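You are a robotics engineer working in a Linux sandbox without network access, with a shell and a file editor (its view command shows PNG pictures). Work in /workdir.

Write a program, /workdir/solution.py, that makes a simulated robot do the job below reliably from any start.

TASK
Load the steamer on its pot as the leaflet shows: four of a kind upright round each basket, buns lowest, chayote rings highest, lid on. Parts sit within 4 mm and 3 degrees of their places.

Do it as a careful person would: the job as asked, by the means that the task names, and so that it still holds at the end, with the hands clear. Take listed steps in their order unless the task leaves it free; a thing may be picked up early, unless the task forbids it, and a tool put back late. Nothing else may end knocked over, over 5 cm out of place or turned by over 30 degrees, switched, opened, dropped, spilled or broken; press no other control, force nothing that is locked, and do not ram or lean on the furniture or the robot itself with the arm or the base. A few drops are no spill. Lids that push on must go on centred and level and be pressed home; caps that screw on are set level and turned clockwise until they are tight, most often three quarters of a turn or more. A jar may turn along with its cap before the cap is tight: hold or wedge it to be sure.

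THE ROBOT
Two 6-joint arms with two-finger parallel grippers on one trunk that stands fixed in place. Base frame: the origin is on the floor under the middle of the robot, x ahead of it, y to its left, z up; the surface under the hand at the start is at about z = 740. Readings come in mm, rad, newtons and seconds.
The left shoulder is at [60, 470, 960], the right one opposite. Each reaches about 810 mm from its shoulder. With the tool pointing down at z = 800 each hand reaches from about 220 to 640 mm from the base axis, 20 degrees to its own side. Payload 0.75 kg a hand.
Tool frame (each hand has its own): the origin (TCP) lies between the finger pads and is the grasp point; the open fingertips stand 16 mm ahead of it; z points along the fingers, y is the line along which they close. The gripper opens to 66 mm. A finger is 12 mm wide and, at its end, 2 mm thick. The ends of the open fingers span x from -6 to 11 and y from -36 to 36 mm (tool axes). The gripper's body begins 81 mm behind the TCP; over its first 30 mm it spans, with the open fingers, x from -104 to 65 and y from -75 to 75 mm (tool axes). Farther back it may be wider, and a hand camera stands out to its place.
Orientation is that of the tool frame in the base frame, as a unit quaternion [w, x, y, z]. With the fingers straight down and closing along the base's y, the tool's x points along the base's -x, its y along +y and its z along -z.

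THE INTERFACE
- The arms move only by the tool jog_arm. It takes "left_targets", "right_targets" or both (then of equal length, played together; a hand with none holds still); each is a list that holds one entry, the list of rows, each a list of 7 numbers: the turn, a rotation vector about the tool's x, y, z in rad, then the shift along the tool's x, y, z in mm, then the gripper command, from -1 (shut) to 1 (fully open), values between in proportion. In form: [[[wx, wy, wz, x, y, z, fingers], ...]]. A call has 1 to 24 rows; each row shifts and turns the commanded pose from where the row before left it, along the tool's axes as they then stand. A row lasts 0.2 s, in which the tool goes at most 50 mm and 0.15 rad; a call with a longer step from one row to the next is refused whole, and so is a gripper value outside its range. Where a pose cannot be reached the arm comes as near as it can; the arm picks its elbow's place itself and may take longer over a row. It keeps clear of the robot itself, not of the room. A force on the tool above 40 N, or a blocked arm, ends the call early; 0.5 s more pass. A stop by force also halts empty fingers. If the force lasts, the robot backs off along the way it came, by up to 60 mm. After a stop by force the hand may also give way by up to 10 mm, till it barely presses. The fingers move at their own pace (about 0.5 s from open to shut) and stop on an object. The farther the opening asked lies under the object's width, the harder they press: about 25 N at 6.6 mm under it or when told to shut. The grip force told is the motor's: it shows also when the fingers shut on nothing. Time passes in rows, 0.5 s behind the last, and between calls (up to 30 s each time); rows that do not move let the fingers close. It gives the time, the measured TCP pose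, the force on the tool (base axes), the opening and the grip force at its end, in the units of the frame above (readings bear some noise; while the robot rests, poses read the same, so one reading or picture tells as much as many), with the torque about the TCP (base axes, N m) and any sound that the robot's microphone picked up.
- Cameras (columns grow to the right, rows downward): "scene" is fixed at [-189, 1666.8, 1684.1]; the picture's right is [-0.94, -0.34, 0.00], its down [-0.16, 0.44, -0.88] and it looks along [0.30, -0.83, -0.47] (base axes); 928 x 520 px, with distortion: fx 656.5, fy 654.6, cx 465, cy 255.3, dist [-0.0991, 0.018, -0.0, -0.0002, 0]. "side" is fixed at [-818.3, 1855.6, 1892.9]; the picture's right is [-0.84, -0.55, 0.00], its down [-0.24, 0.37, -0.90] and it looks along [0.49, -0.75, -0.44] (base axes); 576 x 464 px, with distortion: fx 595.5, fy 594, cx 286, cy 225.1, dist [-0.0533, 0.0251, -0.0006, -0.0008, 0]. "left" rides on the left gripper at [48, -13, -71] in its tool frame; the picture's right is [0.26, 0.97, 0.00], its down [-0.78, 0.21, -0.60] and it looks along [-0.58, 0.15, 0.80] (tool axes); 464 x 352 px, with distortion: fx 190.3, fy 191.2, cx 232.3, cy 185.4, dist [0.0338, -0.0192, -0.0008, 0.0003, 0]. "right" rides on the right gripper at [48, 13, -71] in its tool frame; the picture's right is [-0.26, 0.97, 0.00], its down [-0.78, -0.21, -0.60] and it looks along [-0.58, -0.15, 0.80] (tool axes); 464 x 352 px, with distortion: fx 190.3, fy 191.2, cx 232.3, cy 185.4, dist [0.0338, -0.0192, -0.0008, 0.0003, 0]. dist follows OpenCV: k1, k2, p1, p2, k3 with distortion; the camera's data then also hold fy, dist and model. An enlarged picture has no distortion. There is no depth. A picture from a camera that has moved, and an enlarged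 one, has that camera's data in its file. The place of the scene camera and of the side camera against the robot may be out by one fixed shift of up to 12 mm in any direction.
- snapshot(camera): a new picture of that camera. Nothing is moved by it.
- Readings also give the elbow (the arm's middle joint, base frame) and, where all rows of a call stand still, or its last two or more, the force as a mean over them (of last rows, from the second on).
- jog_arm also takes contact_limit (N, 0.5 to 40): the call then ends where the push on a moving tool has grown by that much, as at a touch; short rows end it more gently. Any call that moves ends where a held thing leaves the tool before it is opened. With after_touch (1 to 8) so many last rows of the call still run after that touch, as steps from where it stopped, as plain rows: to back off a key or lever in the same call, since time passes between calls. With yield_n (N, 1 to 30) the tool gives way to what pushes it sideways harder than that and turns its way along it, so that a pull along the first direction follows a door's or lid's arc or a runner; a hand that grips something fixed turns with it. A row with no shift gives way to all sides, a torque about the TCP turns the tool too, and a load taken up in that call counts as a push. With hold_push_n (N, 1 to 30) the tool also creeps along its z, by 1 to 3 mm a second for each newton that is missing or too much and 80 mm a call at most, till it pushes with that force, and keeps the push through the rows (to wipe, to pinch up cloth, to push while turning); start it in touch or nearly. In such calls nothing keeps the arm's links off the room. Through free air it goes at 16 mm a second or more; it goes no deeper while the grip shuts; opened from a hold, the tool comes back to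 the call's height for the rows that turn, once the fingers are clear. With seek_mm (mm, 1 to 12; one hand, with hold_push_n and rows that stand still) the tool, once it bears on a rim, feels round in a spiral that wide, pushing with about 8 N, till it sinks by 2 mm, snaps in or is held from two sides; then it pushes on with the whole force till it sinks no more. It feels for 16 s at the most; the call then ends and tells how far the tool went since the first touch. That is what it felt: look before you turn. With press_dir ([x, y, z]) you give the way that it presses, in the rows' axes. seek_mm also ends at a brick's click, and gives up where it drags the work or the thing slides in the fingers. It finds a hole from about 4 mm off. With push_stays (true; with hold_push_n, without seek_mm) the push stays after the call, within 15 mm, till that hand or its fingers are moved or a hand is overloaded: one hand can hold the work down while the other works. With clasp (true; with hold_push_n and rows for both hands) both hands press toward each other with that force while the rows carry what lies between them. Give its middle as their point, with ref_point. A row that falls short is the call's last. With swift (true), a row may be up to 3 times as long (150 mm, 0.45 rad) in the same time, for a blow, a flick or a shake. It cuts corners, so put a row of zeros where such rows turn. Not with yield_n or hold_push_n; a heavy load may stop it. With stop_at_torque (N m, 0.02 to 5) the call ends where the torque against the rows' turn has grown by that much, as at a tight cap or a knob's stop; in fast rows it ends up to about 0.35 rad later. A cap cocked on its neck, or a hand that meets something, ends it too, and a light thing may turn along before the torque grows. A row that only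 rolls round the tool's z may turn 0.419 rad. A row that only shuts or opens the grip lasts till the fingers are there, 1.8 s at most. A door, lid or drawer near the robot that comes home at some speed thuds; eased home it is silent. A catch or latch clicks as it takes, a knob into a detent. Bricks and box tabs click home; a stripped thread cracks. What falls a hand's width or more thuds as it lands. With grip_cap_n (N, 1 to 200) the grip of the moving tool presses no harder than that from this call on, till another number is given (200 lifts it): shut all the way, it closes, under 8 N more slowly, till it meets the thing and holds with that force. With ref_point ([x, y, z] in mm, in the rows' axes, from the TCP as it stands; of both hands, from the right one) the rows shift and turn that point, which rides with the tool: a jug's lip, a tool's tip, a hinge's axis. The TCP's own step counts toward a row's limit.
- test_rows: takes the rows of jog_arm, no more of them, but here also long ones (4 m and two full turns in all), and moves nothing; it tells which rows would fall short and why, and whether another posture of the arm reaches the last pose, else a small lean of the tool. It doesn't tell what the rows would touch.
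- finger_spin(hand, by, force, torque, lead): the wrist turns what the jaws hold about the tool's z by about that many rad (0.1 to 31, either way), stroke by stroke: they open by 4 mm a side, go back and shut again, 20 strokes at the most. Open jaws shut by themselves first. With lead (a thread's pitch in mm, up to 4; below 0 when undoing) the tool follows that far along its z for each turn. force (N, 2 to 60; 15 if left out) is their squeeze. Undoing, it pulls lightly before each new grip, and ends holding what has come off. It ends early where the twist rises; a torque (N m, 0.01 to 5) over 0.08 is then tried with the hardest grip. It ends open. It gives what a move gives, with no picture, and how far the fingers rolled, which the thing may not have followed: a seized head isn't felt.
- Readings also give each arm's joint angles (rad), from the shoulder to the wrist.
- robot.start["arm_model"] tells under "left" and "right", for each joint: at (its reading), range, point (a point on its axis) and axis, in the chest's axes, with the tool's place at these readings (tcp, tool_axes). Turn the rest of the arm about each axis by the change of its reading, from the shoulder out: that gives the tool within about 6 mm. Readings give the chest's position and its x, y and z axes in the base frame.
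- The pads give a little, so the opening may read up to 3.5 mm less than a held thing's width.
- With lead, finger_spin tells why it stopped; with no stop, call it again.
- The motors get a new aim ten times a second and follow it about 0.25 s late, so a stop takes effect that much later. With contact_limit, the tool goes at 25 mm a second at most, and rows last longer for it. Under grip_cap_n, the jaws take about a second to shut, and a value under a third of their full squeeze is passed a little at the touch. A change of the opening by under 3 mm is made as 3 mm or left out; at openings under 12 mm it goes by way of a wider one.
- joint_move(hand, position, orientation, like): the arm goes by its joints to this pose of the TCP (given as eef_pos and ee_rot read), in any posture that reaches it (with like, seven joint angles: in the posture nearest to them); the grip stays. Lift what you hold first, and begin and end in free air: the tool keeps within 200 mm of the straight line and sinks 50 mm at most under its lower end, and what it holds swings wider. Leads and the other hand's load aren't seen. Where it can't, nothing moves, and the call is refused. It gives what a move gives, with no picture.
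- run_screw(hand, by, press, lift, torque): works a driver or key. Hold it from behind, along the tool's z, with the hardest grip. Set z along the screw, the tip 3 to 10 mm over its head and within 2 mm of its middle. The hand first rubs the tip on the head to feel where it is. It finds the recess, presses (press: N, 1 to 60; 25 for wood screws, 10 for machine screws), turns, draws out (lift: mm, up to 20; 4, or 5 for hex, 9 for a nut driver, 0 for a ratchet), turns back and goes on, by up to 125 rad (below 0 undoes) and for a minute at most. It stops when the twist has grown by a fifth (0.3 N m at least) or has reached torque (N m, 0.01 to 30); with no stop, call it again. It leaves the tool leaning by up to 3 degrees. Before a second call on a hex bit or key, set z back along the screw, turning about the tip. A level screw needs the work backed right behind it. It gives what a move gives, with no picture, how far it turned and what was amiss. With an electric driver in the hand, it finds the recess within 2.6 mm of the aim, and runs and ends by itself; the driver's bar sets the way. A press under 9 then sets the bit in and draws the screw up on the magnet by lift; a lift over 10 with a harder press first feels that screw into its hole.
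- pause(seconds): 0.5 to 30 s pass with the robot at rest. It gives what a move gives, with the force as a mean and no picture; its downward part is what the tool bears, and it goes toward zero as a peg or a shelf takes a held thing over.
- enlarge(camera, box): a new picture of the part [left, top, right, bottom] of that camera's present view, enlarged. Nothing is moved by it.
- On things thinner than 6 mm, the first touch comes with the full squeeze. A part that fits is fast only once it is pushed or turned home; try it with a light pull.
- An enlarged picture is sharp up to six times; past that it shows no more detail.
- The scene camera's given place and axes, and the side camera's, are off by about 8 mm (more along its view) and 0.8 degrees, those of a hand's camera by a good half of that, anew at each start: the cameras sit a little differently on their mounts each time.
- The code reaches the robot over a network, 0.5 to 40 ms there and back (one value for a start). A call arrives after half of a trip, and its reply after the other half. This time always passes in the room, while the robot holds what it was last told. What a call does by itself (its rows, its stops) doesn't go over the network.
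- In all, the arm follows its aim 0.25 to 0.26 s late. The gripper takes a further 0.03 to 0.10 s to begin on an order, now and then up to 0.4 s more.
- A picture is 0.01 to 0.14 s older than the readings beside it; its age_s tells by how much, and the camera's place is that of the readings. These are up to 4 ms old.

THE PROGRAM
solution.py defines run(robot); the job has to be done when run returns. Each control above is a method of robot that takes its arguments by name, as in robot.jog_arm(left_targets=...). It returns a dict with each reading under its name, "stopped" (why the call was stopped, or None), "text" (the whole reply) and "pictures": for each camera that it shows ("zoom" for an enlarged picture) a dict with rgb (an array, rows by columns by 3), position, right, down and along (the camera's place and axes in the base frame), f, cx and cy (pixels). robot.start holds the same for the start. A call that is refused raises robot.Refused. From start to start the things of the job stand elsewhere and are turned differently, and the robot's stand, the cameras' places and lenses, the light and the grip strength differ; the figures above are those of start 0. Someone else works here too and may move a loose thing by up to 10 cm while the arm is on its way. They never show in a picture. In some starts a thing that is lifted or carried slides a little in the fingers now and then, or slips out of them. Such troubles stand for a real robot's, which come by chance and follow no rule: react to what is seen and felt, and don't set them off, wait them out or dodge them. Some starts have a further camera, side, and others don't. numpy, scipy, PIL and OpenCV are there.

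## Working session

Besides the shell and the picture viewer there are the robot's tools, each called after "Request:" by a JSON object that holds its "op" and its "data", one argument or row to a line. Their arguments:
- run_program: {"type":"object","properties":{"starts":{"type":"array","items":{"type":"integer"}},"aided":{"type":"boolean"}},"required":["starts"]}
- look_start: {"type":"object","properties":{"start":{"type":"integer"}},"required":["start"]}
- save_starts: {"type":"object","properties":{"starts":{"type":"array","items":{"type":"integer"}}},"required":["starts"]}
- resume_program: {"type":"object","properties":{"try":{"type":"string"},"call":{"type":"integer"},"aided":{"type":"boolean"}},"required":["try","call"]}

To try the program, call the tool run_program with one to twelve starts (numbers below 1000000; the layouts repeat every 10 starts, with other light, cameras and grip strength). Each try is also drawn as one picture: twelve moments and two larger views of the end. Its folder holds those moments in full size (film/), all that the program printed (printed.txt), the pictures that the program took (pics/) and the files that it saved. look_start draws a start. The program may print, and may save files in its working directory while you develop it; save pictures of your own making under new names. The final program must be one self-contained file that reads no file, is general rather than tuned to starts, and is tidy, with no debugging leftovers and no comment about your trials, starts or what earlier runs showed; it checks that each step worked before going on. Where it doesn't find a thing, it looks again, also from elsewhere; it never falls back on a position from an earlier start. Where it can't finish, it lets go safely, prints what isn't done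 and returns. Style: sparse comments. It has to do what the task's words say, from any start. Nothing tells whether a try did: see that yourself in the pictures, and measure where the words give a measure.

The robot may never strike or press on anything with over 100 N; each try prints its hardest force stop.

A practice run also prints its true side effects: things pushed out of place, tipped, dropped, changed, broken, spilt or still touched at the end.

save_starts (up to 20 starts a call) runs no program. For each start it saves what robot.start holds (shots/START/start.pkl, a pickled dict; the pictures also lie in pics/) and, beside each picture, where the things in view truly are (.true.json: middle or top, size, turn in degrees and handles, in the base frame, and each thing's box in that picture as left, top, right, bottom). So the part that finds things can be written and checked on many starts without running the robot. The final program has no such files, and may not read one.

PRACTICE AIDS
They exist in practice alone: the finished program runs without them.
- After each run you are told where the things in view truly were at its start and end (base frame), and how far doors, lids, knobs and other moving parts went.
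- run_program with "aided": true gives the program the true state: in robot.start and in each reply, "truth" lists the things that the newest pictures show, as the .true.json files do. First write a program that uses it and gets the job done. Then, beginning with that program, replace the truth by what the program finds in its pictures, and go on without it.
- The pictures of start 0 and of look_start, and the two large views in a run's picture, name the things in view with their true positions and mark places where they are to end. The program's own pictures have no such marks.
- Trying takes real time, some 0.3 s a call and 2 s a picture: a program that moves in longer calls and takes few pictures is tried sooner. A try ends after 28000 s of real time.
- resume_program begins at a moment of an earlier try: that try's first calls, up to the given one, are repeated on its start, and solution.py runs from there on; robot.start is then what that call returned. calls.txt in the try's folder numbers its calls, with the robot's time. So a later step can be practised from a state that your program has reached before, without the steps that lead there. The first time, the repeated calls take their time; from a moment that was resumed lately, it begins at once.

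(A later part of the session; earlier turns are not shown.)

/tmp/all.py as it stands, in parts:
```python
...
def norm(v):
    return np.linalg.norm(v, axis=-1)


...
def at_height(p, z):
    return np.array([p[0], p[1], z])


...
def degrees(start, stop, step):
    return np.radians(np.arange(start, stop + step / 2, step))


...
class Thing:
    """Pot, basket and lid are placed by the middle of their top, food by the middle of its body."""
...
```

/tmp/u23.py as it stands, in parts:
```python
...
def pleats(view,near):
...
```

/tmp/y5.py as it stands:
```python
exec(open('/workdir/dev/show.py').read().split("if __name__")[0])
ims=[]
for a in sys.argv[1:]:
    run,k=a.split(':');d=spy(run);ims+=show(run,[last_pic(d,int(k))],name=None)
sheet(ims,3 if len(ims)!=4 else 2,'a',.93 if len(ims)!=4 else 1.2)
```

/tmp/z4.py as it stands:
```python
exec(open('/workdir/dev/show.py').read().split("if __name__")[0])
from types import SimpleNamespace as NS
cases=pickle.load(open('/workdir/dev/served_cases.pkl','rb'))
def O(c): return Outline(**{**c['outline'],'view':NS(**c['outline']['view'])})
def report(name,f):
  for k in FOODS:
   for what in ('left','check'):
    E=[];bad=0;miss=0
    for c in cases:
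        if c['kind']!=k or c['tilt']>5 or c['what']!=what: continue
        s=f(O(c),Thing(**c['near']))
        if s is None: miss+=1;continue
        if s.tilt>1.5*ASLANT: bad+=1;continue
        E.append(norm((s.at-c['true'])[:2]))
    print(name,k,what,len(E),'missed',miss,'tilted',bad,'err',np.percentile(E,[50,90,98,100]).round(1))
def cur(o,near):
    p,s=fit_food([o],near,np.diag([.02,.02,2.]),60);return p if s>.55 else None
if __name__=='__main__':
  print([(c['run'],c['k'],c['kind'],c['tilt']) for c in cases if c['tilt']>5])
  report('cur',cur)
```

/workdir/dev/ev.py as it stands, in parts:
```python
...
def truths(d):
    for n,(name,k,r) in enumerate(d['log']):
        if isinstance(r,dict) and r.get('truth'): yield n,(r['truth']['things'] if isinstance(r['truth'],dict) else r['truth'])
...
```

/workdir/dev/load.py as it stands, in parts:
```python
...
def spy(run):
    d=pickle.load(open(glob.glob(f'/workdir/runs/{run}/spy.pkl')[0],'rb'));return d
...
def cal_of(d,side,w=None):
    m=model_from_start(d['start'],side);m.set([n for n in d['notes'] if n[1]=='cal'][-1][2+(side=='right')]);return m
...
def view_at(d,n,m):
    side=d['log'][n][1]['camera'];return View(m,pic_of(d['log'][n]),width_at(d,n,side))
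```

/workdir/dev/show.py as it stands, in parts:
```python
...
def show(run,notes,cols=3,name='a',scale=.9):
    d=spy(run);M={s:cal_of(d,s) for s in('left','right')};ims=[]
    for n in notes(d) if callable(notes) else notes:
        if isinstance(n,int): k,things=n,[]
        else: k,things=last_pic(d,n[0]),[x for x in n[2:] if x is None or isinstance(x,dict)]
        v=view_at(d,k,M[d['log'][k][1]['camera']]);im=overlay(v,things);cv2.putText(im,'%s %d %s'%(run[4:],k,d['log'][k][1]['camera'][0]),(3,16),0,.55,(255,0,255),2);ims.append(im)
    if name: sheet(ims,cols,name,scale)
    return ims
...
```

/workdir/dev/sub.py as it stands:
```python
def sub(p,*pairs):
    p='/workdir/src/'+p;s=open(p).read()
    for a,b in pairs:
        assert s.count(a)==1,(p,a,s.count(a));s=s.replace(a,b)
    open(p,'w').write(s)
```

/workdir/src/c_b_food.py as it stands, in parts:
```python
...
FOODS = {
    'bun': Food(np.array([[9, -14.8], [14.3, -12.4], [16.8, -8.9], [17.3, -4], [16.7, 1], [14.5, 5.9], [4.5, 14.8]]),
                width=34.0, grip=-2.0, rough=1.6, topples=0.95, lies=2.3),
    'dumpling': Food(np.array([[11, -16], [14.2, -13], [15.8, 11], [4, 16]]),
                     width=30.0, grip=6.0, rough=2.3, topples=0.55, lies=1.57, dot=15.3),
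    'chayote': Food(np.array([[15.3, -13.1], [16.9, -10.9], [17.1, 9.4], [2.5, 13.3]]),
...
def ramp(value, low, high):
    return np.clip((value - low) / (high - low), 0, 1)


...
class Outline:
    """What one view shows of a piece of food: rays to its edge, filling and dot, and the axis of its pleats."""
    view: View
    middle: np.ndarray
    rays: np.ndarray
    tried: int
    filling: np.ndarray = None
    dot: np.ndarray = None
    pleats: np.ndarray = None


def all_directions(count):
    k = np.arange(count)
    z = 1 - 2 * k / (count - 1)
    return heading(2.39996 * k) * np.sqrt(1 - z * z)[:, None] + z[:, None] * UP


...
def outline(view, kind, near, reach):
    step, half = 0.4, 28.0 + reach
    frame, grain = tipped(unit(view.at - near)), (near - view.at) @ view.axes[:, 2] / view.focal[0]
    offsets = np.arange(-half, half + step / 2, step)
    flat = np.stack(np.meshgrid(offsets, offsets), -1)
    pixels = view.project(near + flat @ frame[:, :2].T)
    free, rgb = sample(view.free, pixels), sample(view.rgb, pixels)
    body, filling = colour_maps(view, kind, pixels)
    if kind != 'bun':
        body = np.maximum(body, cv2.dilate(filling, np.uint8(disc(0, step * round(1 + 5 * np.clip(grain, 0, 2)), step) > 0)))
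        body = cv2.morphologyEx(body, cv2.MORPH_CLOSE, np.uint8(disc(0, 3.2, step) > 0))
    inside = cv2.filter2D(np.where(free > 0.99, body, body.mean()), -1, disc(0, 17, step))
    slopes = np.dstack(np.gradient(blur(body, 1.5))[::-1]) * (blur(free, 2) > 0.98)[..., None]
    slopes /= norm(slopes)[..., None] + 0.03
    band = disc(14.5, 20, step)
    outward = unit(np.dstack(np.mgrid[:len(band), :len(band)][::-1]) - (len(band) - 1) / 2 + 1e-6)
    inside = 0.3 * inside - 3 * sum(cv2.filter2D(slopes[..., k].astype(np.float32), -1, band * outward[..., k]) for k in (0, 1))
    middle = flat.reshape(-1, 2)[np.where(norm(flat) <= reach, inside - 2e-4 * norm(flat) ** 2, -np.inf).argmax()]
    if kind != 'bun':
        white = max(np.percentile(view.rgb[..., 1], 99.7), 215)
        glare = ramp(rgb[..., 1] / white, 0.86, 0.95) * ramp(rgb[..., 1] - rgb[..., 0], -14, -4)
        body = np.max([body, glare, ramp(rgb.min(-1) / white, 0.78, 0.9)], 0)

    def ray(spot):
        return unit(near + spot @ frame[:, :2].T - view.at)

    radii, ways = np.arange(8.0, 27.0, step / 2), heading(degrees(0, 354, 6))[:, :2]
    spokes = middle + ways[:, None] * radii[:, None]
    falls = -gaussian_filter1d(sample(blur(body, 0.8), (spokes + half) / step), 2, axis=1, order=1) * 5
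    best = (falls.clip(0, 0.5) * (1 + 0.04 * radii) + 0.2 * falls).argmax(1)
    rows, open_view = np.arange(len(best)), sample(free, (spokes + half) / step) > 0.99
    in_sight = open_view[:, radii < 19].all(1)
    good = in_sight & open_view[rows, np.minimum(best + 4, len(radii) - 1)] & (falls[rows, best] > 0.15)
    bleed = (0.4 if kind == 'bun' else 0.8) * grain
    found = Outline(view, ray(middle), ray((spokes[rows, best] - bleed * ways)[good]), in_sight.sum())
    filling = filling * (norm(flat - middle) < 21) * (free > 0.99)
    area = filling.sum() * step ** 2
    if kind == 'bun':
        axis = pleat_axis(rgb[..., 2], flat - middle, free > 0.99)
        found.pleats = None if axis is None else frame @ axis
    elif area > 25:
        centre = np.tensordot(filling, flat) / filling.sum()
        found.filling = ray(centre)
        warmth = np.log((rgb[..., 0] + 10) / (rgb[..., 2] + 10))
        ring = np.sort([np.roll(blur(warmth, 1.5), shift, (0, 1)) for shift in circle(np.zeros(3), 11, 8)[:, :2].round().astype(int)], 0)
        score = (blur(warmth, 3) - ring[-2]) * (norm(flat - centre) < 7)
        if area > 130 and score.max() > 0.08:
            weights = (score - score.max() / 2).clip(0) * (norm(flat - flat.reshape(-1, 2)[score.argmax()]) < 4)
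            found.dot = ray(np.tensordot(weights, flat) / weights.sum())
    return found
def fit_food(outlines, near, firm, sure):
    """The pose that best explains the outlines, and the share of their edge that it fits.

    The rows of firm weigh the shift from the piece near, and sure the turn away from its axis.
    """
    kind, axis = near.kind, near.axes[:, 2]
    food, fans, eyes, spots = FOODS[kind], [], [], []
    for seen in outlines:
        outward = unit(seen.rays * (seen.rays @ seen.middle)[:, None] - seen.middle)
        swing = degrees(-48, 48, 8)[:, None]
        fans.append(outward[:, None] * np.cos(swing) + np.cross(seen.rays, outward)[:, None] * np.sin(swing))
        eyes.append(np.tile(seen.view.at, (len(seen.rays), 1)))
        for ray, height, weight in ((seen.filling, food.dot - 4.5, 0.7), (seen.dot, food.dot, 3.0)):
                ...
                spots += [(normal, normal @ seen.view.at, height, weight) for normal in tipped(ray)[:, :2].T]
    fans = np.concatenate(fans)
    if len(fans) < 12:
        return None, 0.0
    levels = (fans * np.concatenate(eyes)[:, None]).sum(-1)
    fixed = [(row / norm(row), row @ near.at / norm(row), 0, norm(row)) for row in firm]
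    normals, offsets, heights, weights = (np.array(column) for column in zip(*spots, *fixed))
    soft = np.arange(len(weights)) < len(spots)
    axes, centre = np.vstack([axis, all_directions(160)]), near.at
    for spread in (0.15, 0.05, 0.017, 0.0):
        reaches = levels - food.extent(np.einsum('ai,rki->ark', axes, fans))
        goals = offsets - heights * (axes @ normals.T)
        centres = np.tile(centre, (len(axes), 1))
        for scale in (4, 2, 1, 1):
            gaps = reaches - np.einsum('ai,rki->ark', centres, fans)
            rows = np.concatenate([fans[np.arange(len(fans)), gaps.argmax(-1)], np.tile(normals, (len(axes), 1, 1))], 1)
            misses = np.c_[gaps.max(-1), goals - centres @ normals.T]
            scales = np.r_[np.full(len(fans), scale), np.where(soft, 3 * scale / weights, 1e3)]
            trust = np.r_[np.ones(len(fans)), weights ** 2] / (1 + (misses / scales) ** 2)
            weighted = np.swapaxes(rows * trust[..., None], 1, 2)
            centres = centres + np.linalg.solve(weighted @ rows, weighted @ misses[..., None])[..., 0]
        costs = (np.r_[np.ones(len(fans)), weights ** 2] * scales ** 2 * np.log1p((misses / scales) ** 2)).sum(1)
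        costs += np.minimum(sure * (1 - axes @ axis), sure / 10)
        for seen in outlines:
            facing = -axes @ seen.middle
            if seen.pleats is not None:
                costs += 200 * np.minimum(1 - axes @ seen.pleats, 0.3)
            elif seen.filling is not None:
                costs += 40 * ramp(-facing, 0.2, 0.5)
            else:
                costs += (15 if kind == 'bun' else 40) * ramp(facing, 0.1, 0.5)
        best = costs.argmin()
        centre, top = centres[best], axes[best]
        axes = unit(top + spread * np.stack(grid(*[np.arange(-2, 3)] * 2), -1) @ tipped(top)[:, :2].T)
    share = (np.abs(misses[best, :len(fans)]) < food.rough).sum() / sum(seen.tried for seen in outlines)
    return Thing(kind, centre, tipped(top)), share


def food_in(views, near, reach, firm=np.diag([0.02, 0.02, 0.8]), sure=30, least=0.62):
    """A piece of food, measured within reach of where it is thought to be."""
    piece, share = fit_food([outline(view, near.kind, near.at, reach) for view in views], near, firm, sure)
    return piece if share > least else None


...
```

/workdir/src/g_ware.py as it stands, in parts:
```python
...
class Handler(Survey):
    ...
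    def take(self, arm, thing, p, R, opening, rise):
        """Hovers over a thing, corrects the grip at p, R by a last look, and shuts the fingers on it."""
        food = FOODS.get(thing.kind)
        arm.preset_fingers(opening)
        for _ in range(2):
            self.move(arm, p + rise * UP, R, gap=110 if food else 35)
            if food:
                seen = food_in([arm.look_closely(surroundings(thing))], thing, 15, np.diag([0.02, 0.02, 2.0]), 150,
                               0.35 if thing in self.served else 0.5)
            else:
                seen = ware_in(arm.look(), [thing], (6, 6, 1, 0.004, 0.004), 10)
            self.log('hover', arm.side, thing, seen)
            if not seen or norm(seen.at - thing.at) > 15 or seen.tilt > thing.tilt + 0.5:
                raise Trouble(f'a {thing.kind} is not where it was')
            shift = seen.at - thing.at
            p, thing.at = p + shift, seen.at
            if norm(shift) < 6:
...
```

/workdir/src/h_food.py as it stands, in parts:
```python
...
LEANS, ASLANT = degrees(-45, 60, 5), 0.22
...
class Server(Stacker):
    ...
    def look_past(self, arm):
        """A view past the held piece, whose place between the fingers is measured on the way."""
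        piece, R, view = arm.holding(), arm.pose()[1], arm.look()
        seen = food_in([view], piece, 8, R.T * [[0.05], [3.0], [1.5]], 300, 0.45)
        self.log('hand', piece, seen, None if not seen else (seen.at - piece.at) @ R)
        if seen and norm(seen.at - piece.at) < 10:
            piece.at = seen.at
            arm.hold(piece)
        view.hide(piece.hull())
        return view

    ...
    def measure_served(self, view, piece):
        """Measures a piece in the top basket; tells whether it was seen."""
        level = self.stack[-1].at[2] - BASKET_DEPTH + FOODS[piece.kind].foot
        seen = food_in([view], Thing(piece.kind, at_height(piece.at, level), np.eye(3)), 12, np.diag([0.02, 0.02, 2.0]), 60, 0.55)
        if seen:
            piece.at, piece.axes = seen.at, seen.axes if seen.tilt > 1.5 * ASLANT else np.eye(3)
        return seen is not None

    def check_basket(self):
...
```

```bash
cd /workdir; cat > /tmp/e1.py <<'E'
exec(open('dev/sub.py').read())
sub('c_b_food.py',
("""    \"\"\"What one view shows of a piece of food: rays to its edge, filling and dot, and the axis of its pleats.\"\"\"
""","""    \"\"\"What one view shows of a piece of food: rays to its edge, filling and dot, its pleats' axis, and its glare.\"\"\"
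"""),
("""    pleats: np.ndarray = None
""","""    pleats: np.ndarray = None
    glare: float = 0.0
"""),
("""        found.pleats = None if axis is None else frame @ axis
""","""        found.pleats = None if axis is None else frame @ axis
        found.glare = (rgb[norm(flat - middle) < 13].min(-1) > 243).mean()
"""),
("""    The rows of firm weigh the shift from the piece near, and sure the turn away from its axis.
""","""    The rows of firm weigh the shift from the piece near, and sure the turn away from its axis (None keeps the axis).
"""),
("""    axes, centre = np.vstack([axis, all_directions(160)]), near.at
    for spread in (0.15, 0.05, 0.017, 0.0):
""","""    axes, centre = np.vstack([axis, all_directions(160)]) if sure else axis[None], near.at
    for spread in (0.15, 0.05, 0.017, 0.0) if sure else (0.0,):
"""),
("""        costs += np.minimum(sure * (1 - axes @ axis), sure / 10)
""","""        costs += (sure or 0) * np.minimum(1 - axes @ axis, 0.1)
"""),
("""                costs += (15 if kind == 'bun' else 40) * ramp(facing, 0.1, 0.5)
""","""                costs += (15 if kind == 'bun' else 40) * ramp(facing, 0.1, 0.5) * ramp(-seen.glare, -0.6, -0.3)
"""),
("""sure=30, least=0.62):
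    \"\"\"A piece of food, measured within reach of where it is thought to be.\"\"\"
    piece, share = fit_food([outline(view, near.kind, near.at, reach) for view in views], near, firm, sure)
    return piece if share > least else None
""","""sure=30, least=0.62, slack=0.15):
    \"\"\"A piece of food, measured within reach of where it is thought to be; a turn under slack is put down to noise.\"\"\"
    outlines = [outline(view, near.kind, near.at, reach) for view in views]
    piece, share = fit_food(outlines, near, firm, sure)
    if share > least:
        return fit_food(outlines, near, firm, None)[0] if piece.axes[:, 2] @ near.axes[:, 2] > np.cos(slack) else piece
"""))
E
python3 /tmp/e1.py; python3 /tmp/z3.py; cat > /tmp/z5.py <<'E'
exec(open('/tmp/z4.py').read().split("if __name__=='__main__':\n  print")[0])
for sure in (60,150,300):
  for k in FOODS:
    R=[fit_food([O(c)],Thing(**c['near']),np.diag([.02,.02,2.]),sure) for c in cases if c['kind']==k]
    t=[np.degrees(p.tilt) for p,s in R if s>.55];print(sure,k,len(R),len(t),np.percentile(t,[50,90,98]).round(),np.sort(t)[-4:].round())
print([(round(c['outline']['glare'],2),c['run'][4:],c['k']) for c in cases if c['kind']=='bun' and c['outline']['pleats'] is None])
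print(np.percentile([c['outline']['glare'] for c in cases if c['kind']=='bun'],[10,50,75,90,98]))
E
python3 /tmp/z5.py
```

```text
782 {'small bamboo basket', 'small steamer pot', 'yellow pork dumpling', 'white bun', 'woven steamer lid', 'stuffed chayote ring'}
60 bun 259 257 [ 5.  8. 11.] [ 18. 130. 131. 133.]
60 dumpling 306 306 [ 6. 14. 28.] [ 37.  89.  92. 179.]
60 chayote 217 217 [ 6. 13. 16.] [16. 17. 17. 17.]
150 bun 259 257 [4. 7. 8.] [ 10.  14. 130. 131.]
150 dumpling 306 306 [ 5. 12. 23.] [ 32.  37.  89. 179.]
150 chayote 217 217 [ 5. 12. 15.] [16. 16. 16. 16.]
300 bun 259 257 [3. 4. 6.] [ 7.  7.  7. 10.]
300 dumpling 306 306 [ 4.  9. 12.] [ 13.  14.  32. 179.]
300 chayote 217 217 [ 5. 11. 14.] [14. 14. 15. 16.]
[(np.float64(0.0), 'start107', 314), (np.float64(0.0), 'start107', 376), (np.float64(0.0), 'start107', 378), (np.float64(0.0), 'start107', 441)]
[0.   0.   0.1  0.58 0.75]
```

```bash
cd /workdir; sed -n 1,95p src/b_view.py; cat > /tmp/z6.py <<'E'
exec(open('/tmp/z4.py').read().split("if __name__=='__main__':\n  print")[0])
for c in cases:
    if c['kind']=='dumpling':
        p,s=fit_food([O(c)],Thing(**c['near']),np.diag([.02,.02,2.]),150)
        if p.tilt>.5: print(c['run'],c['k'],c['what'],np.degrees(p.tilt).round(),s,c['true'].round(),O(c).filling is None,O(c).dot is None)
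E
python3 /tmp/z6.py
```

```text
# ---------------------------------------------------------------- pictures

def sample(image, pixels):
    shape = pixels.shape[:-1]
    u = np.nan_to_num(pixels).clip(-9e3, 9e3).astype(np.float32).reshape(shape[0], -1, 2)
    values = cv2.remap(image, u[..., 0], u[..., 1], cv2.INTER_LINEAR, borderMode=cv2.BORDER_CONSTANT)
    return values.reshape(shape + image.shape[2:])


def blur(image, sigma):
    return cv2.GaussianBlur(image.astype(np.float32), (0, 0), sigma)


def blur_within(image, mask, sigma):
    return blur(image * mask, sigma) / (blur(mask, sigma) + 1e-6)


def disc(inner, outer, step):
    radius = np.hypot(*np.mgrid[-outer:outer + step / 2:step, -outer:outer + step / 2:step])
    kernel = (radius >= inner) & (radius <= outer)
    return kernel.astype(np.float32) / kernel.sum()


def square(half, step):
    return np.stack(np.meshgrid(*[np.arange(-half, half + step / 2, step)] * 2, indexing='ij'), -1)


def circle(centre, radius, count=120, axis=UP):
    across = unit(np.cross([0.0, 1.0, 0.0], axis))
    angle = np.linspace(0, 2 * np.pi, count, endpoint=False)[:, None]
    return centre + radius * (np.cos(angle) * across + np.sin(angle) * np.cross(axis, across))


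class View:
    """An undistorted picture of a hand camera, placed by the arm's model."""

    def __init__(self, model, picture, width):
        self.model, self.width = model, width
        self.q = model.joints_of_picture(picture)
        self.focal = np.array([picture['f'], picture.get('fy', picture['f'])])
        self.middle = np.array([picture['cx'], picture['cy']])
        self.zoom = picture['f'] / model.lens[0]
        K = np.array([[self.focal[0], 0, self.middle[0]], [0, self.focal[1], self.middle[1]], [0, 0, 1]])
        self.size = picture['rgb'].shape[1::-1]
        maps = cv2.initUndistortRectifyMap(K, np.array(picture.get('dist', np.zeros(5))), None, K, self.size, cv2.CV_32FC1)
        self.rgb = cv2.remap(picture['rgb'], *maps, cv2.INTER_CUBIC, borderMode=cv2.BORDER_REPLICATE) * model.white
        self.inside = (maps[0] > 1) & (maps[0] < self.size[0] - 2) & (maps[1] > 1) & (maps[1] < self.size[1] - 2)
        red, green, blue = cv2.split(np.log(blur(self.rgb, 0.7) + 4))
        self.redness, self.yellowness, self.light = red - green, green - blue, np.log(self.rgb.max(2) + 10)
        self.place()

    def place(self, margin=2.0):
        self.at, self.axes = self.model.camera(self.q)
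        self.tcp, self.tool = self.model.pose(self.q)
        self.free = self.inside.astype(np.float32)
        s = np.array([-margin, 20, 40, 55, 72])
        for side in (-1, 1):
            points = [np.c_[x, side * y, 16 - s] for x in (9.3 + 0.316 * s + margin, -0.3 - 0.42 * s - margin)
                      for y in (self.width / 2 - margin + 0 * s, self.width / 2 + 2 + margin + np.minimum(0.47 * s, 29))]
            self.hide(self.tcp + np.concatenate(points) @ self.tool.T)

    def hide(self, points):
        """Takes the hull of some points out of the usable part of the picture."""
        cv2.fillConvexPoly(self.free, cv2.convexHull(self.project(points).clip(-3e3, 3e3).round().astype(np.int32)), 0)

    def project(self, points):
        local = (points - self.at) @ self.axes
        return local[..., :2] / np.maximum(local[..., 2:], 1.0) * self.focal + self.middle

    def local_rays(self, pixels):
        flat = (np.asarray(pixels) - self.middle) / self.focal
        return np.concatenate([flat, np.ones_like(flat[..., :1])], -1)

    def rays(self, pixels):
        return self.local_rays(pixels) @ self.axes.T

    def on_plane(self, pixels, z):
        rays = self.rays(pixels)
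        return self.at + rays * ((z - self.at[2]) / np.minimum(rays[..., 2], -1e-3))[..., None]

    def sees(self, points):
        return sample(self.free, self.project(points)) > 0.99

    def steepness(self, point):
        return unit(self.at - point)[..., 2]

    def plan_view(self, centre, half, step):
        """The level square round a point: its points, their pixels and where they are in sight."""
        points = centre + square(half, step) @ np.eye(2, 3)
        pixels = self.project(points)
        return points, pixels, (sample(self.free, pixels) > 0.99) & (self.steepness(points) > 0.42)

    def bamboo(self):
020_start4 441 check 89.0 0.9 [501.  93. 878.] False False
021_start107 787 check 179.0 1.0 [407.  70. 878.] True True
021_start107 1000 check 32.0 0.7166666666666667 [355.  74. 878.] False False
021_start107 1464 check 37.0 0.6833333333333333 [407.  70. 878.] False False
```

```bash
cd /workdir; python3 /tmp/y5.py 020_start4:442 021_start107:788 021_start107:315 021_start107:1465; python3 - <<'E'
exec(open('/workdir/dev/show.py').read().split("if __name__")[0])
d=spy('021_start107');m=cal_of(d,'left');print(m.white)
v=view_at(d,314,m);print(np.percentile(v.rgb.reshape(-1,3),[90,95,99,99.7],axis=0))
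E
grep -n -A12 "def balance_white" src/b_view.py
```

```text
[0.94 1.   1.09]
[[239.06 254.   250.29]
 [239.06 255.   273.15]
 [239.06 255.   277.5 ]
 [239.06 255.   277.5 ]]
101:    def balance_white(self):
102-        """Takes the camera's colour cast from the fingers, which are grey."""
103-        self.place(-1.5)
104-        colours = self.rgb[self.inside & (self.free == 0) & (self.light > 3.5) & (self.light < 4.8)] + 4
105-        self.model.white = np.median(colours[:, 1:2] / colours, 0).astype(np.float32)
106-
107-
108-# ---------------------------------------------------------------- rims
109-
110-@dataclass
111-class Sighting:
112-    """Rays from a camera to a circle, or to a point if the radius is zero."""
113-    view: View
```

View /workdir/v/a.png

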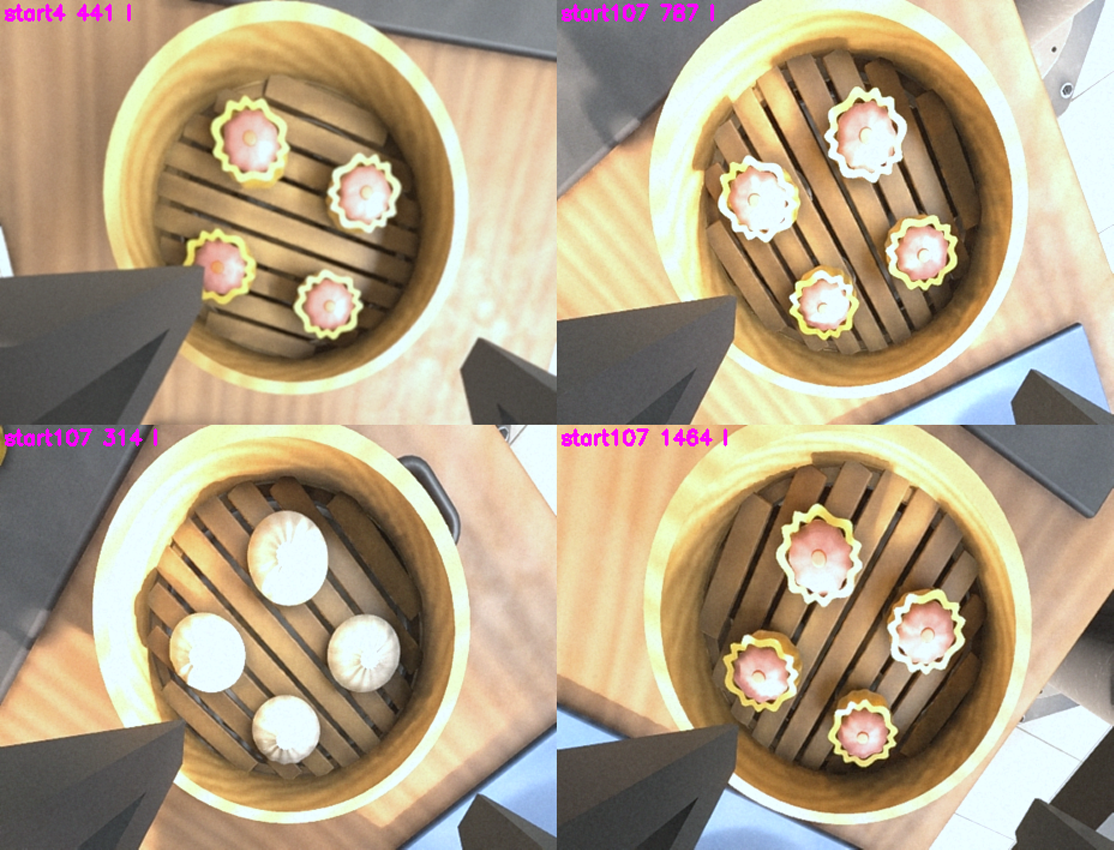

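```bash
cd /workdir; cat > /tmp/e1.py <<'E'
exec(open('dev/sub.py').read())
sub('c_b_food.py',
("""        found.glare = (rgb[norm(flat - middle) < 13].min(-1) > 243).mean()
""",""),
("""    if kind != 'bun':
        white = max(np.percentile(view.rgb[..., 1], 99.7), 215)
""","""    white = max(np.percentile(view.rgb[..., 1], 99.7), 215)
    if kind != 'bun':
"""),
("""ray((spokes[rows, best] - bleed * ways)[good]), in_sight.sum())
""","""ray((spokes[rows, best] - bleed * ways)[good]), in_sight.sum(),
                    (rgb[norm(flat - middle) < 13, 1] > 0.96 * white).mean())
"""),
("""    tried: int
""","""    tried: int
    glare: float
"""),
("""    glare: float = 0.0
""",""),
("rays to its edge, filling and dot, its pleats' axis, and its glare.","rays to its edge, filling and dot, the burnt-out share, the pleats' axis."))
sub('h_food.py',
("""        seen = food_in([view], Thing(piece.kind, at_height(piece.at, level), np.eye(3)), 12, np.diag([0.02, 0.02, 2.0]), 60, 0.55)
        if seen:
            piece.at, piece.axes = seen.at, seen.axes if seen.tilt > 1.5 * ASLANT else np.eye(3)
""","""        seen = food_in([view], Thing(piece.kind, at_height(piece.at, level), np.eye(3)), 12, np.diag([0.02, 0.02, 2.0]),
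                       90 if piece.kind == 'bun' else 250, 0.55, FOODS[piece.kind].topples)
        if seen:
            piece.at, piece.axes = seen.at, seen.axes
"""),
("300, 0.45)","300, 0.45, 0.3)"))
sub('g_ware.py',("0.35 if thing in self.served else 0.5)","0.35 if thing in self.served else 0.5, 0.4)"))
E
python3 /tmp/e1.py; python3 /tmp/z3.py; cat > /tmp/z5.py <<'E'
exec(open('/tmp/z4.py').read().split("if __name__=='__main__':\n  print")[0])
for k,sure in zip(FOODS,(90,250,250)):
    R=[fit_food([O(c)],Thing(**c['near']),np.diag([.02,.02,2.]),sure) for c in cases if c['kind']==k]
    t=[np.degrees(p.tilt) for p,s in R if s>.55];print(sure,k,len(R),len(t),np.percentile(t,[50,90,98]).round(),np.sort(t)[-4:].round())
    print(np.percentile([c['outline']['glare'] for c in cases if c['kind']==k],[10,50,75,90,98]))
print([(round(c['outline']['glare'],2),c['run'][4:],c['k']) for c in cases if c['outline']['pleats'] is None and c['outline']['filling'] is None])
E
python3 /tmp/z5.py
```

```text
782 {'white bun', 'small steamer pot', 'small bamboo basket', 'yellow pork dumpling', 'stuffed chayote ring', 'woven steamer lid'}
90 bun 259 257 [ 5.  7. 10.] [10. 10. 13. 17.]
[0.1  0.55 0.77 0.86 0.95]
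250 dumpling 306 306 [ 4. 10. 14.] [19. 32. 37. 89.]
[0.   0.   0.02 0.13 0.38]
250 chayote 217 217 [ 5. 11. 14.] [14. 15. 16. 16.]
[0.   0.   0.   0.02 0.08]
[(np.float64(0.96), 'start107', 314), (np.float64(0.99), 'start107', 376), (np.float64(0.96), 'start107', 378), (np.float64(0.96), 'start107', 441), (np.float64(0.67), 'start107', 787)]
```

```bash
cd /workdir; cat > /tmp/z7.py <<'E'
exec(open('/workdir/dev/ev.py').read().split("if __name__=='__main__':\n  for run")[0])
for run in sorted(sum([glob.glob('/workdir/runs/'+a) for a in sys.argv[1:]],[])):
    run=run.split('/')[-1]
    try: d=spy(run)
    except: continue
    shuts=[n for n in d['notes'] if n[1]=='shut']
    for i,(name,k,r) in enumerate(d['log']):
        if isinstance(r,dict) and r.get('stopped') and 'left the' in str(r['stopped'])+r.get('text',''):
            side='left' if 'left_targets' in k or k.get('hand')=='left' else 'right'
            s=[n for n in shuts if n[0]<=i];r0=d['log'][s[-1][0]-1][2]
            print(run,i,side,s[-1][2],'grip#',len(s),'calls after',i-s[-1][0],'dt %.1f'%(r['t']-r0['t']),'from',np.round(r0[side+'_eef_pos']),'at',np.round(r[side+'_eef_pos']))
E
python3 /tmp/z7.py '01[2-9]_*' '02*'; cat src/e_arm.py
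```

```text
015_start9 699 left basket grip# 5 calls after 0 dt 2.2 from [612. 241. 793.] at [612. 241. 865.]
017_start1 829 right chayote grip# 31 calls after 4 dt 12.8 from [ 261. -381.  778.] at [ 325. -312.  843.]
017_start6 343 right dumpling grip# 11 calls after 2 dt 6.6 from [ 442. -217.  777.] at [ 410. -206.  965.]
020_start1 81 left basket grip# 1 calls after 0 dt 2.7 from [290. 324. 799.] at [289. 323. 883.]
020_start5 915 left lid grip# 35 calls after 0 dt 2.0 from [567. 442. 801.] at [567. 442. 861.]
020_start6 398 right dumpling grip# 13 calls after 0 dt 2.6 from [ 615. -540.  766.] at [ 617. -541.  830.]
020_start9 277 right bun grip# 6 calls after 2 dt 5.9 from [ 296. -440.  772.] at [ 376. -396.  922.]
020_start9 789 right chayote grip# 26 calls after 9 dt 21.4 from [ 653. -315.  776.] at [ 565. -191. 1021.]
021_start100 400 left bun grip# 13 calls after 6 dt 14.9 from [285. -22. 766.] at [284. -21. 814.]
021_start103 237 right bun grip# 7 calls after 3 dt 12.1 from [ 500. -362.  767.] at [ 510. -184.  863.]
021_start104 372 left dumpling grip# 13 calls after 1 dt 5.5 from [293.  50. 771.] at [316.  56. 985.]
021_start109 463 right chayote grip# 16 calls after 3 dt 13.1 from [ 419. -339.  784.] at [ 443. -294. 1005.]
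021_start109 680 left lid grip# 25 calls after 0 dt 2.4 from [619. 450. 798.] at [620. 450. 876.]


# ---------------------------------------------------------------- room and paths

@dataclass
class Post:
    """An upright cylinder with its top at top[2]; hollow down to floor if it has a bore."""
    top: np.ndarray
    radius: float
    bore: float = 0.0
    floor: float = 0.0


def corner_gap(beside, above):
    return np.where((beside > 0) & (above > 0), np.hypot(beside, above), np.maximum(beside, above))


def clearance(points, posts, ground=TABLE):
    """Least distance to the posts and the ground, over the last axis of points but one."""
    x, y, z = points[..., 0], points[..., 1], points[..., 2]
    least = (z - ground).min(-1)
    for post in posts:
        r = np.hypot(x - post.top[0], y - post.top[1])
        gap = corner_gap(np.maximum(r - post.radius, post.bore - r) if post.bore else r - post.radius, z - post.top[2])
        if post.bore:
            gap = np.minimum(gap, np.where(r < post.radius, z - post.floor, np.inf))
        least = np.minimum(least, gap.min(-1))
    return least


def carried(p, R, points):
    return p[..., None, :] + points @ np.swapaxes(R, -1, -2)


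def gap_between(body, other):
    return norm(body[..., ::4, None, :] - other[::4]).min((-1, -2))


def hidden_share(points, eye, body):
    """Share of the points that a body hides from an eye."""
    ways, offsets = unit(eye[..., None, :] - points), body[..., None, ::2, :] - points[:, None]
    along = apply(offsets, ways).clip(0)
    return (((offsets ** 2).sum(-1) - along ** 2).min(-1) < 25 ** 2).mean(-1)


def raised(q, height, back):
    """A posture with the wrist at this height over the shoulder, drawn back, and the hand turned as before."""
    _, R, _, wrist = chain(q)
    height = min(height, 340)
    reach = min(max(norm(wrist[:2]) - back, 250), np.sqrt(585 ** 2 - height ** 2))
    new = solve_chain(reach * heading(q[0]) + height * UP + HAND * R[:, 2], R)
    new[5] = q[5] + wrap(new[5] - q[5])
    return new.clip(JOINT_LOW, JOINT_HIGH)


def polyline(corners, count):
    corners = np.array(corners)
    steps = np.linspace(0, len(corners) - 1, count * (len(corners) - 1) + 1)
    return np.stack([np.interp(steps, np.arange(len(corners)), column) for column in corners.T], -1)


# ---------------------------------------------------------------- arms

@dataclass
class Grip:
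    """The hand's pose in the axes of the thing it holds; several poses along a first axis."""
    p: np.ndarray
    R: np.ndarray

    def __getitem__(self, which):
        return Grip(self.p[which], self.R[which])

    @property
    def point(self):
        """The thing's place in tool axes."""
        return -self.p @ self.R

    def hand(self, at, axes):
        return at + apply(axes, self.p), axes @ self.R


class Arm:
    """Moves one hand to true poses, making up for sag and friction in its joints."""

    def __init__(self, robot, side):
        self.robot, self.side = robot, side
        self.model = ArmModel(side, robot.start)
        self.shoulder = SHOULDER[side]
        self.fingers = 1.0
        self.mate = self.held = self.grip = self.origin = None
        self.load = np.zeros((0, 3))
        self.note(robot.start)
        self.aim, self.rows = None, 0
        self.view_of(robot.start['pictures'][side]).balance_white()

    def note(self, reply):
        signs = np.array([-1, 1, 1, -1, 1, -1]) if self.side == 'left' else 1
        q = np.array(reply[self.side + '_joint angles'])[[0, 1, 3, 4, 5, 6]] * signs
        p = chain(q)[0]
        slopes = (chain(q + 1e-4 * np.eye(6))[0] - p).T / 1e-4
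        miss = reply[self.side + '_eef_pos'] - self.shoulder - p
        self.q = q + slopes.T @ np.linalg.solve(slopes @ slopes.T + 200 ** 2 * np.eye(3), miss)
        self.width = reply[self.side + '_gripper_width']
        self.reply = reply

    def pose(self):
        return self.model.pose(self.q)

    def hold(self, thing):
        """Notes where a thing sits in the hand."""
        p, R = self.pose()
        self.held, self.grip = thing, Grip((p - thing.at) @ thing.axes, thing.axes.T @ R)
        self.load = (thing.hull() - p) @ R

    def let_go(self):
        self.held, self.load = None, np.zeros((0, 3))

    def holding(self):
        """The held thing, brought up to date with the hand's pose."""
        p, R = self.pose()
        self.held.at, self.held.axes = p + R @ self.grip.point, R @ self.grip.R.T
        return self.held

    def deck_gap(self, q):
        """Distance of the hand from the robot's deck, which the arms' feet make wider and higher."""
        p, R = chain(q)[:2]
        fingers, housing = gripper_points(56)
        points = carried(p + self.shoulder, R, np.concatenate([fingers[::11], housing]))
        foot = np.abs(points[..., 1]) > 370
        return corner_gap(points[..., 0] - 172 - 25 * foot, points[..., 2] - 833 - 35 * foot).min(-1)

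    def reaches(self, p, R, margin=0.0):
        q = self.model.joints(p, R)
        return (joint_margin(q) > margin) & (p[..., 0].min() > 400 or self.deck_gap(q) > 14)

    def lags(self, q):
        """How far the aim has to lead the joints to move them down and to move them up."""
        t = gravity_torques(q)
        sag = (np.array([0, 1, 0, 0, 0, 0]) + np.array([0, 2.8, 3.2, 11, 8, 0]) * t) / 1000
        band = (np.array([5, 3.2, 7.5, 2, 2, 5]) + np.array([0, 1.3, 0, 0, 0, 0]) * np.abs(t)) / 1000
        return -sag - band, -sag + band

    def reset_aim(self):
        """Gives the arm a known aim where it stands; jogs only ever add to the last one."""
        self.aim = self.q + np.mean(self.lags(self.q), 0)
        self.aim, self.rows = self.aim.clip(JOINT_LOW - 0.1, JOINT_HIGH + 0.085), 0
        p, R = chain(self.aim)[:2]
        x, y, z, w = Rotation.from_matrix(R).as_quat().tolist()
        self.note(self.robot.joint_move(hand=self.side, position=(p + self.shoulder).tolist(), orientation=[w, x, y, z],
                                        like=list(self.reply[self.side + '_joint angles'])))

    def jog(self, aims, **options):
        rows, last = [], self.aim
        for aim in np.clip(aims, JOINT_LOW - 0.15, JOINT_HIGH + 0.088):
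            parts = 1
            while True:
                p, R = chain(np.linspace(last, aim, parts + 1))[:2]
                back = np.swapaxes(R[:-1], 1, 2)
                turns, shifts = turn_vector(back @ R[1:]), apply(back, np.diff(p, axis=0))
                if norm(turns).max() < 0.147 and norm(shifts).max() < 49:
                    break
                parts += 1
            rows += np.c_[turns, shifts, np.full(parts, self.fingers)].tolist()
            last = aim
        self.aim, self.rows = None, self.rows + len(rows)
        for i in range(0, len(rows), 24):
            self.note(self.robot.jog_arm(**{self.side + '_targets': [rows[i:i + 24]]}, **options))
            if self.reply['stopped'] or 'out of reach' in self.reply['text']:
                raise Halt(f'the {self.side} arm was {self.reply["stopped"] or "out of reach"}')
        self.aim = last

    def follow(self, path):
        """Takes the joints through path, a row for each of its points."""
        if self.aim is None:
            self.reset_aim()
        low, high = self.lags(np.vstack([self.q, path]))
        play = np.clip((self.aim - self.q - low[0]) / (high[0] - low[0]), 0, 1)
        aims = []
        for i, step in enumerate(np.diff(np.vstack([self.q, path]), axis=0), 1):
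            play = np.clip(play + step / 0.005, 0, 1)
            aims.append(path[i - 1] + low[i] + play * (high[i] - low[i]))
        self.jog(aims + aims[-1:])

    def glide(self, q, speed):
        """Follows close-set postures with a gentle start and stop; speed is a share of the fastest."""
        p, R = chain(q)[:2]
        turns = norm(turn_vector(np.swapaxes(R[:-1], 1, 2) @ R[1:]))
        costs = np.max([norm(np.diff(p, axis=0)) / 42, turns / 0.125, np.abs(np.diff(q, axis=0)).max(1) / 0.16], 0)
        clock = np.r_[0, np.cumsum(costs / speed + 1e-9)]
        pieces = int(np.ceil(clock[-1] / 19))
        count = int(np.ceil(clock[-1] / pieces)) + 2
        steps = np.minimum(np.minimum(np.arange(1, count + 1), np.arange(count, 0, -1)) / 3, 1)
        for piece in range(pieces):
            times = (piece + np.cumsum(steps) / steps.sum()) * clock[-1] / pieces
            self.follow(np.stack([np.interp(times, clock, joint) for joint in q.T], -1))

    def line(self, p, R, speed=0.3):
        p0, R0 = self.pose()
        share = np.linspace(0, 1, 21)[1:, None]
        q = np.vstack([self.q, self.model.joints(p0 + share * (p - p0), R0 @ turn(share * turn_vector(R0.T @ R)))])
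        if joint_margin(q[1:]).min() < -0.16 or np.abs(np.diff(q, axis=0)).max() > 0.6:
            raise Trouble(f'the {self.side} arm cannot follow its path')
        self.glide(q, speed)

    def settle(self, goal, point, across=1.2, below=1.5, above=1.5, tries=8, axes=None):
        """Nudges elbow and wrist, which stick least, until a point of the hand is at the goal.

        With axes, the hand is also turned to their yaw.
        """
        last, stuck, gain = np.zeros(3), 0, 1.0
        for attempt in range(tries + 1):
            p, R = self.model.pose(self.q + np.vstack([np.zeros(6), 1e-4 * np.eye(6)]))
            spins = np.zeros(7) if axes is None else 70 * turn_vector(R @ axes.T)[:, 2]
            misses = np.c_[goal - p - R @ point, -spins]
            miss, slack = misses[0, :3], 1 + 0.06 * attempt
            gain *= 0.6 if miss @ last < -0.5 * last @ last - 1 else 1
            last, stuck = miss, (stuck + 1) * (miss[2] < -above and abs(miss[2] - last[2]) < 0.25)
            level = -above * slack < miss[2] < below * slack
            touching = miss[2] < -above and self.reply[self.side + '_ft_force'][2] > 6
            if level and max(norm(miss[:2]), abs(spins[0])) < across * slack or attempt == tries or stuck > 2 or touching:
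                return miss
            rows, joints = ([0, 1], [3, 4]) if -0.7 * above < miss[2] < 0.7 * below else ([0, 1, 2], [2, 3, 4])
            if axes is not None:
                rows, joints = rows + [3], joints + [5]
            slopes, step = (misses[0] - misses[1:]).T / 1e-4, np.zeros(6)
            step[joints] = np.linalg.lstsq(slopes[np.ix_(rows, joints)], 0.7 * misses[0, rows], rcond=0.05)[0]
            low, high = self.lags(self.q)
            lead = self.aim - self.q
            step += 0.5 * np.where(step > 0, np.maximum(high - lead, 0), np.minimum(low - lead, 0)) * (np.abs(step) > 1e-3)
            if attempt == 0:
                step[:2] = (np.clip(lead, 0.75 * low + 0.25 * high, 0.25 * low + 0.75 * high) - lead)[:2]
            self.jog([self.aim + gain * step / 2, self.aim + gain * step])

    def rise(self, height, speed=0.45):
        """Goes straight up, or as far as the arm reaches."""
        p, R = self.pose()
        heights = np.linspace(0, height, 11)
        heights = heights[np.cumprod(self.reaches(p + heights[:, None] * UP, R, -0.09)) > 0]
        if len(heights) > 1:
            self.line(p + heights[-1] * UP, R, speed)

    def lower(self, p, R, point, across=1.2, below=1.5, above=1.5):
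        """Comes down to a pose, easing a point of the hand the last bit; gives that point's miss."""
        self.line(p + 6 * UP, R)
        return self.settle(p + R @ point, point, across, below, above)

    def forearm(self, q):
        """Points along the forearm's underside."""
        _, _, elbow, wrist = chain(q)
        return self.shoulder - 35 * UP + np.stack([wrist + share * (elbow - wrist) for share in (0.2, 0.4, 0.6)], -2)

    def body(self, p, R, width=None):
        """Points on the hand, its load and the forearm."""
        fingers, housing = gripper_points(self.width if width is None else width)
        hand = carried(p, R, np.concatenate([fingers[::2], housing, self.load]))
        return np.concatenate([hand, self.forearm(self.model.joints(p, R))], -2)

    def gap_to_mate(self, p, R):
        return gap_between(self.body(p, R), self.mate.body(*self.mate.pose()))

    def travel(self, p, R, posts, speed=1.0):
        """Goes to a pose, over or round the posts and the other hand."""
        if self.rows > 150:
            self.reset_aim()
        ends = np.array([self.q, self.model.joints(p, R)])
        if joint_margin(ends[1]) < -0.12:
            raise Trouble(f'the {self.side} arm cannot reach {p.round()}')
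        heights = chain(ends)[3][:, 2]
        routes = [ends] + [[ends[0], *(raised(end, heights.max() + rise, back) for end in ends), ends[1]]
                           for rise, back in sorted(itertools.product((0, 40, 80, 130, 190, 260), (0, 70, 160)), key=sum)]
        routes += [[ends[0], raised(ends[0], heights[0], back), *(raised(end, heights.max() + rise, back) for end in ends),
                    raised(ends[1], heights[1], back), ends[1]] for rise in (0, 80, 190) for back in (70, 160)]
        best = (-np.inf, None)
        for route in routes:
            path = polyline(route, 20)
            poses = self.model.pose(path)
            gaps = np.min([clearance(self.body(*poses), posts), self.deck_gap(path), self.gap_to_mate(*poses) - 25], 0)
            gone = np.r_[0, np.cumsum(norm(np.diff(poses[0], axis=0)))]
            wanted = np.minimum(25, np.minimum(gaps[0] + 0.1 * gone, gaps[-1] + 0.1 * (gone[-1] - gone)) - 2)
            best = max(best, ((gaps - wanted).min(), path), key=lambda found: found[0])
            if best[0] >= 0:
                break
        if best[0] < -8:
            raise Trouble(f'the {self.side} arm finds no free way')
        self.glide(best[1], speed)

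    def preset_fingers(self, width):
        """Sets the opening that the fingers take up during the next move."""
        self.fingers = float(np.clip(width / 33 - 1, -1, 1))

    def set_fingers(self, width, force=None):
        if self.aim is None:
            self.reset_aim()
        self.preset_fingers(width)
        self.jog([self.aim], **({'grip_cap_n': force} if force else {}))

    def view_of(self, picture):
        return View(self.model, picture, self.width)

    def look(self):
        return self.view_of(self.robot.snapshot(camera=self.side)['pictures'][self.side])

    def look_closely(self, points):
        """An enlarged picture of the part of the view that holds the points."""
        at, axes = self.model.camera(self.q)
        local = (points - at) @ axes
        pixels = local[:, :2] / np.maximum(local[:, 2:], 1.0) * self.model.lens[0] + self.model.lens[1:]
        size = np.array(self.robot.start['pictures'][self.side]['rgb'].shape[1::-1])
        low, high = pixels.min(0).clip(0, size), pixels.max(0).clip(0, size)
        half = size / 2 * np.clip(((high - low) / size).max(), 0.22, 1)
        middle = np.clip((low + high) / 2, half, size - half)
        reply = self.robot.enlarge(camera=self.side, box=[int(edge) for edge in np.r_[middle - half, middle + half]])
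        return self.view_of(reply['pictures']['zoom'])

    def viewpoints(self, target, distances, leans, posts):
        """Free poses that show the target above the fingers, with the camera's place in each."""
        spin, lean, distance = grid(degrees(-180, 165, 15), leans, distances)
        R = tool_axes(bearing(target - self.shoulder) + spin, lean)
        eye = target - distance[:, None] * (R @ LINE_OF_SIGHT)
        p = eye - R @ self.model.camera_at
        good = self.reaches(p, R, 0.05) & (p[:, 0] > 215) & (self.model.joints(p, R)[:, 4] < 1.85)
        p, R, eye = p[good], R[good], eye[good]
        free = clearance(self.body(p, R), posts) > 30
        return p[free], R[free], eye[free]

    def effort(self, p, R):
        return norm((self.model.joints(p, R) - self.q) * [2, 2, 1.5, 1, 1, 0.6])
```

```bash
cd /workdir; python3 dev/show.py 021_start100 | tail -22 | cut -c1-200; tail -5 runs/021_start100/printed.txt; tail -8 runs/021_start100/calls.txt | cut -c1-200
```

```text
1001 direct left bun[271.   -5.7 754.2] y0.0 t0.0 2 [6.96, False, 0.26]
1003 hover left bun[271.   -5.7 754.2] y0.0 t0.0 bun[271.7  -5.4 754.2] y-0.0 t1.9
1007 down [-0.44 -0.62  1.14]
1008 shut bun 27.80
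1012 hand bun[483.8  99.5 880.8] y11.1 t0.6 bun[483.8  99.7 880.6] y0.0 t2.7 [-0.02  0.12  0.24]
1012 T 1012 the steamer is not where it was
1021 check [1.95] bun[475.5  49.1 828.6] y0.0 t0.0
1023 examine left bun[270.3  -5.4 756.4] y-0.6 t0.5 bun[268.9  -3.6 754.1] y-0.0 t5.7
1024 direct left bun[268.9  -3.6 754.1] y0.0 t0.0 2 [6.95, False, 0.26]
1026 hover left bun[268.9  -3.6 754.1] y0.0 t0.0 bun[269.9  -3.6 754. ] y0.0 t1.3
1029 down [-0.08  0.31  0.17]
1030 shut bun 30.00
1033 hand bun[485.3 101.2 878.3] y10.9 t1.0 bun[484.9 101.  878. ] y-0.0 t3.5 [0.5  0.07 0.16]
1033 T 1033 the steamer is not where it was
1043 check [1.47] bun[474.9  49.2 828.9] y0.0 t0.0
1045 examine left bun[269.7  -4.  755.3] y-0.7 t0.6 bun[270.2  -4.2 754.2] y-0.0 t2.1
1046 direct left bun[270.2  -4.2 754.2] y0.0 t0.0 2 [6.96, False, 0.26]
1048 hover left bun[270.2  -4.2 754.2] y0.0 t0.0 bun[270.7  -4.2 754. ] y-0.0 t1.9
1050 down [ 0.04 -0.73 -0.79]
1051 shut bun 28.10
1054 hand bun[484.   99.2 880.4] y10.4 t0.2 bun[484.7 100.  880.6] y-0.0 t2.2 [-1.08  0.07  0.11]
1054 T 1054 the steamer is not where it was
T 988 the steamer is not where it was
T 1012 the steamer is not where it was
T 1033 the steamer is not where it was
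T 1054 the steamer is not where it was
Stopped because the buns did not get into their places. Not done: set four buns round it; put on the basket for the dumplings; set four dumplings round it; put on the basket for the chayotes; set four chayotes round it; put on the lid.
1056 1783.1 s jog_arm
1057 1787.0 s jog_arm
1058 1788.9 s jog_arm
1059 1789.8 s jog_arm
1060 1790.7 s jog_arm
1061 1791.7 s jog_arm
1062 1793.6 s jog_arm
1063 1798.3 s jog_arm
```

```bash
cd /workdir; python3 - <<'E'
exec(open('/workdir/dev/ev.py').read().split("if __name__=='__main__':\n  for run")[0])
d=spy('021_start100')
for i in list(range(392,404))+list(range(1054,len(d['log']))):
    name,k,r=d['log'][i]
    if isinstance(r,dict) and 'left_eef_pos' in r: print(i,name,[x for x in k if 'targ' in x],np.round(r['left_eef_pos']),r['left_gripper_width'],r.get('stopped'))
tr=list(truths(d))
for n,tt in tr[-3:]: print(n,[(t['name'][-4:],t['centre'],t['tilt']) for t in tt if 'bun' in t['name']])
E
ls runs/021_start100
```

```text
392 jog_arm ['left_targets'] [285. -23. 767.] 42.1 None
393 jog_arm ['left_targets'] [285. -22. 766.] 28.9 None
394 jog_arm ['left_targets'] [285. -22. 826.] 30.0 None
395 jog_arm ['left_targets'] [484.  36. 894.] 30.0 None
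397 jog_arm ['left_targets'] [484.  36. 894.] 30.0 None
398 jog_arm ['left_targets'] [483.  37. 940.] 30.0 None
399 joint_move [] [483.  37. 940.] 30.0 None
400 jog_arm ['left_targets'] [284. -21. 814.] 4.6 stopped in row 20 (left hand): the held thing left the tool; the commanded pose is now the measured one
401 pause [] [284. -21. 814.] 0.0 None
402 joint_move [] [284. -20. 814.] 0.0 None
403 jog_arm ['left_targets'] [284. -20. 814.] 0.0 None
1054 jog_arm ['left_targets'] [494.  88. 893.] 28.9 None
1055 jog_arm ['left_targets'] [495.  89. 951.] 28.9 None
1056 jog_arm ['left_targets'] [274. -20. 818.] 28.9 None
1057 jog_arm ['left_targets'] [273. -21. 775.] 28.9 None
1058 jog_arm ['left_targets'] [273. -20. 770.] 28.9 None
1059 jog_arm ['left_targets'] [273. -20. 769.] 28.9 None
1060 jog_arm ['left_targets'] [272. -20. 767.] 41.9 None
1061 jog_arm ['left_targets'] [272. -19. 815.] 41.9 None
1062 jog_arm ['left_targets'] [ 374.  447. 1032.] 41.9 None
1060 [(' bun', [487.0, 47.0, 829.0], 0), (' bun', [74.0, 74.0, 153.0], 131), (' bun', [285.0, -7.0, 755.0], 0), (' bun', [439.0, -378.0, 765.0], 0)]
1061 [(' bun', [487.0, 47.0, 829.0], 0), (' bun', [74.0, 74.0, 153.0], 131), (' bun', [284.0, -5.0, 755.0], 0), (' bun', [439.0, -378.0, 765.0], 0)]
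1062 [(' bun', [487.0, 47.0, 829.0], 0), (' bun', [74.0, 74.0, 153.0], 131), (' bun', [284.0, -5.0, 755.0], 0), (' bun', [439.0, -378.0, 765.0], 0)]
calls.txt
film
film.png
pics
printed.txt
solution.py
spy.pkl
```

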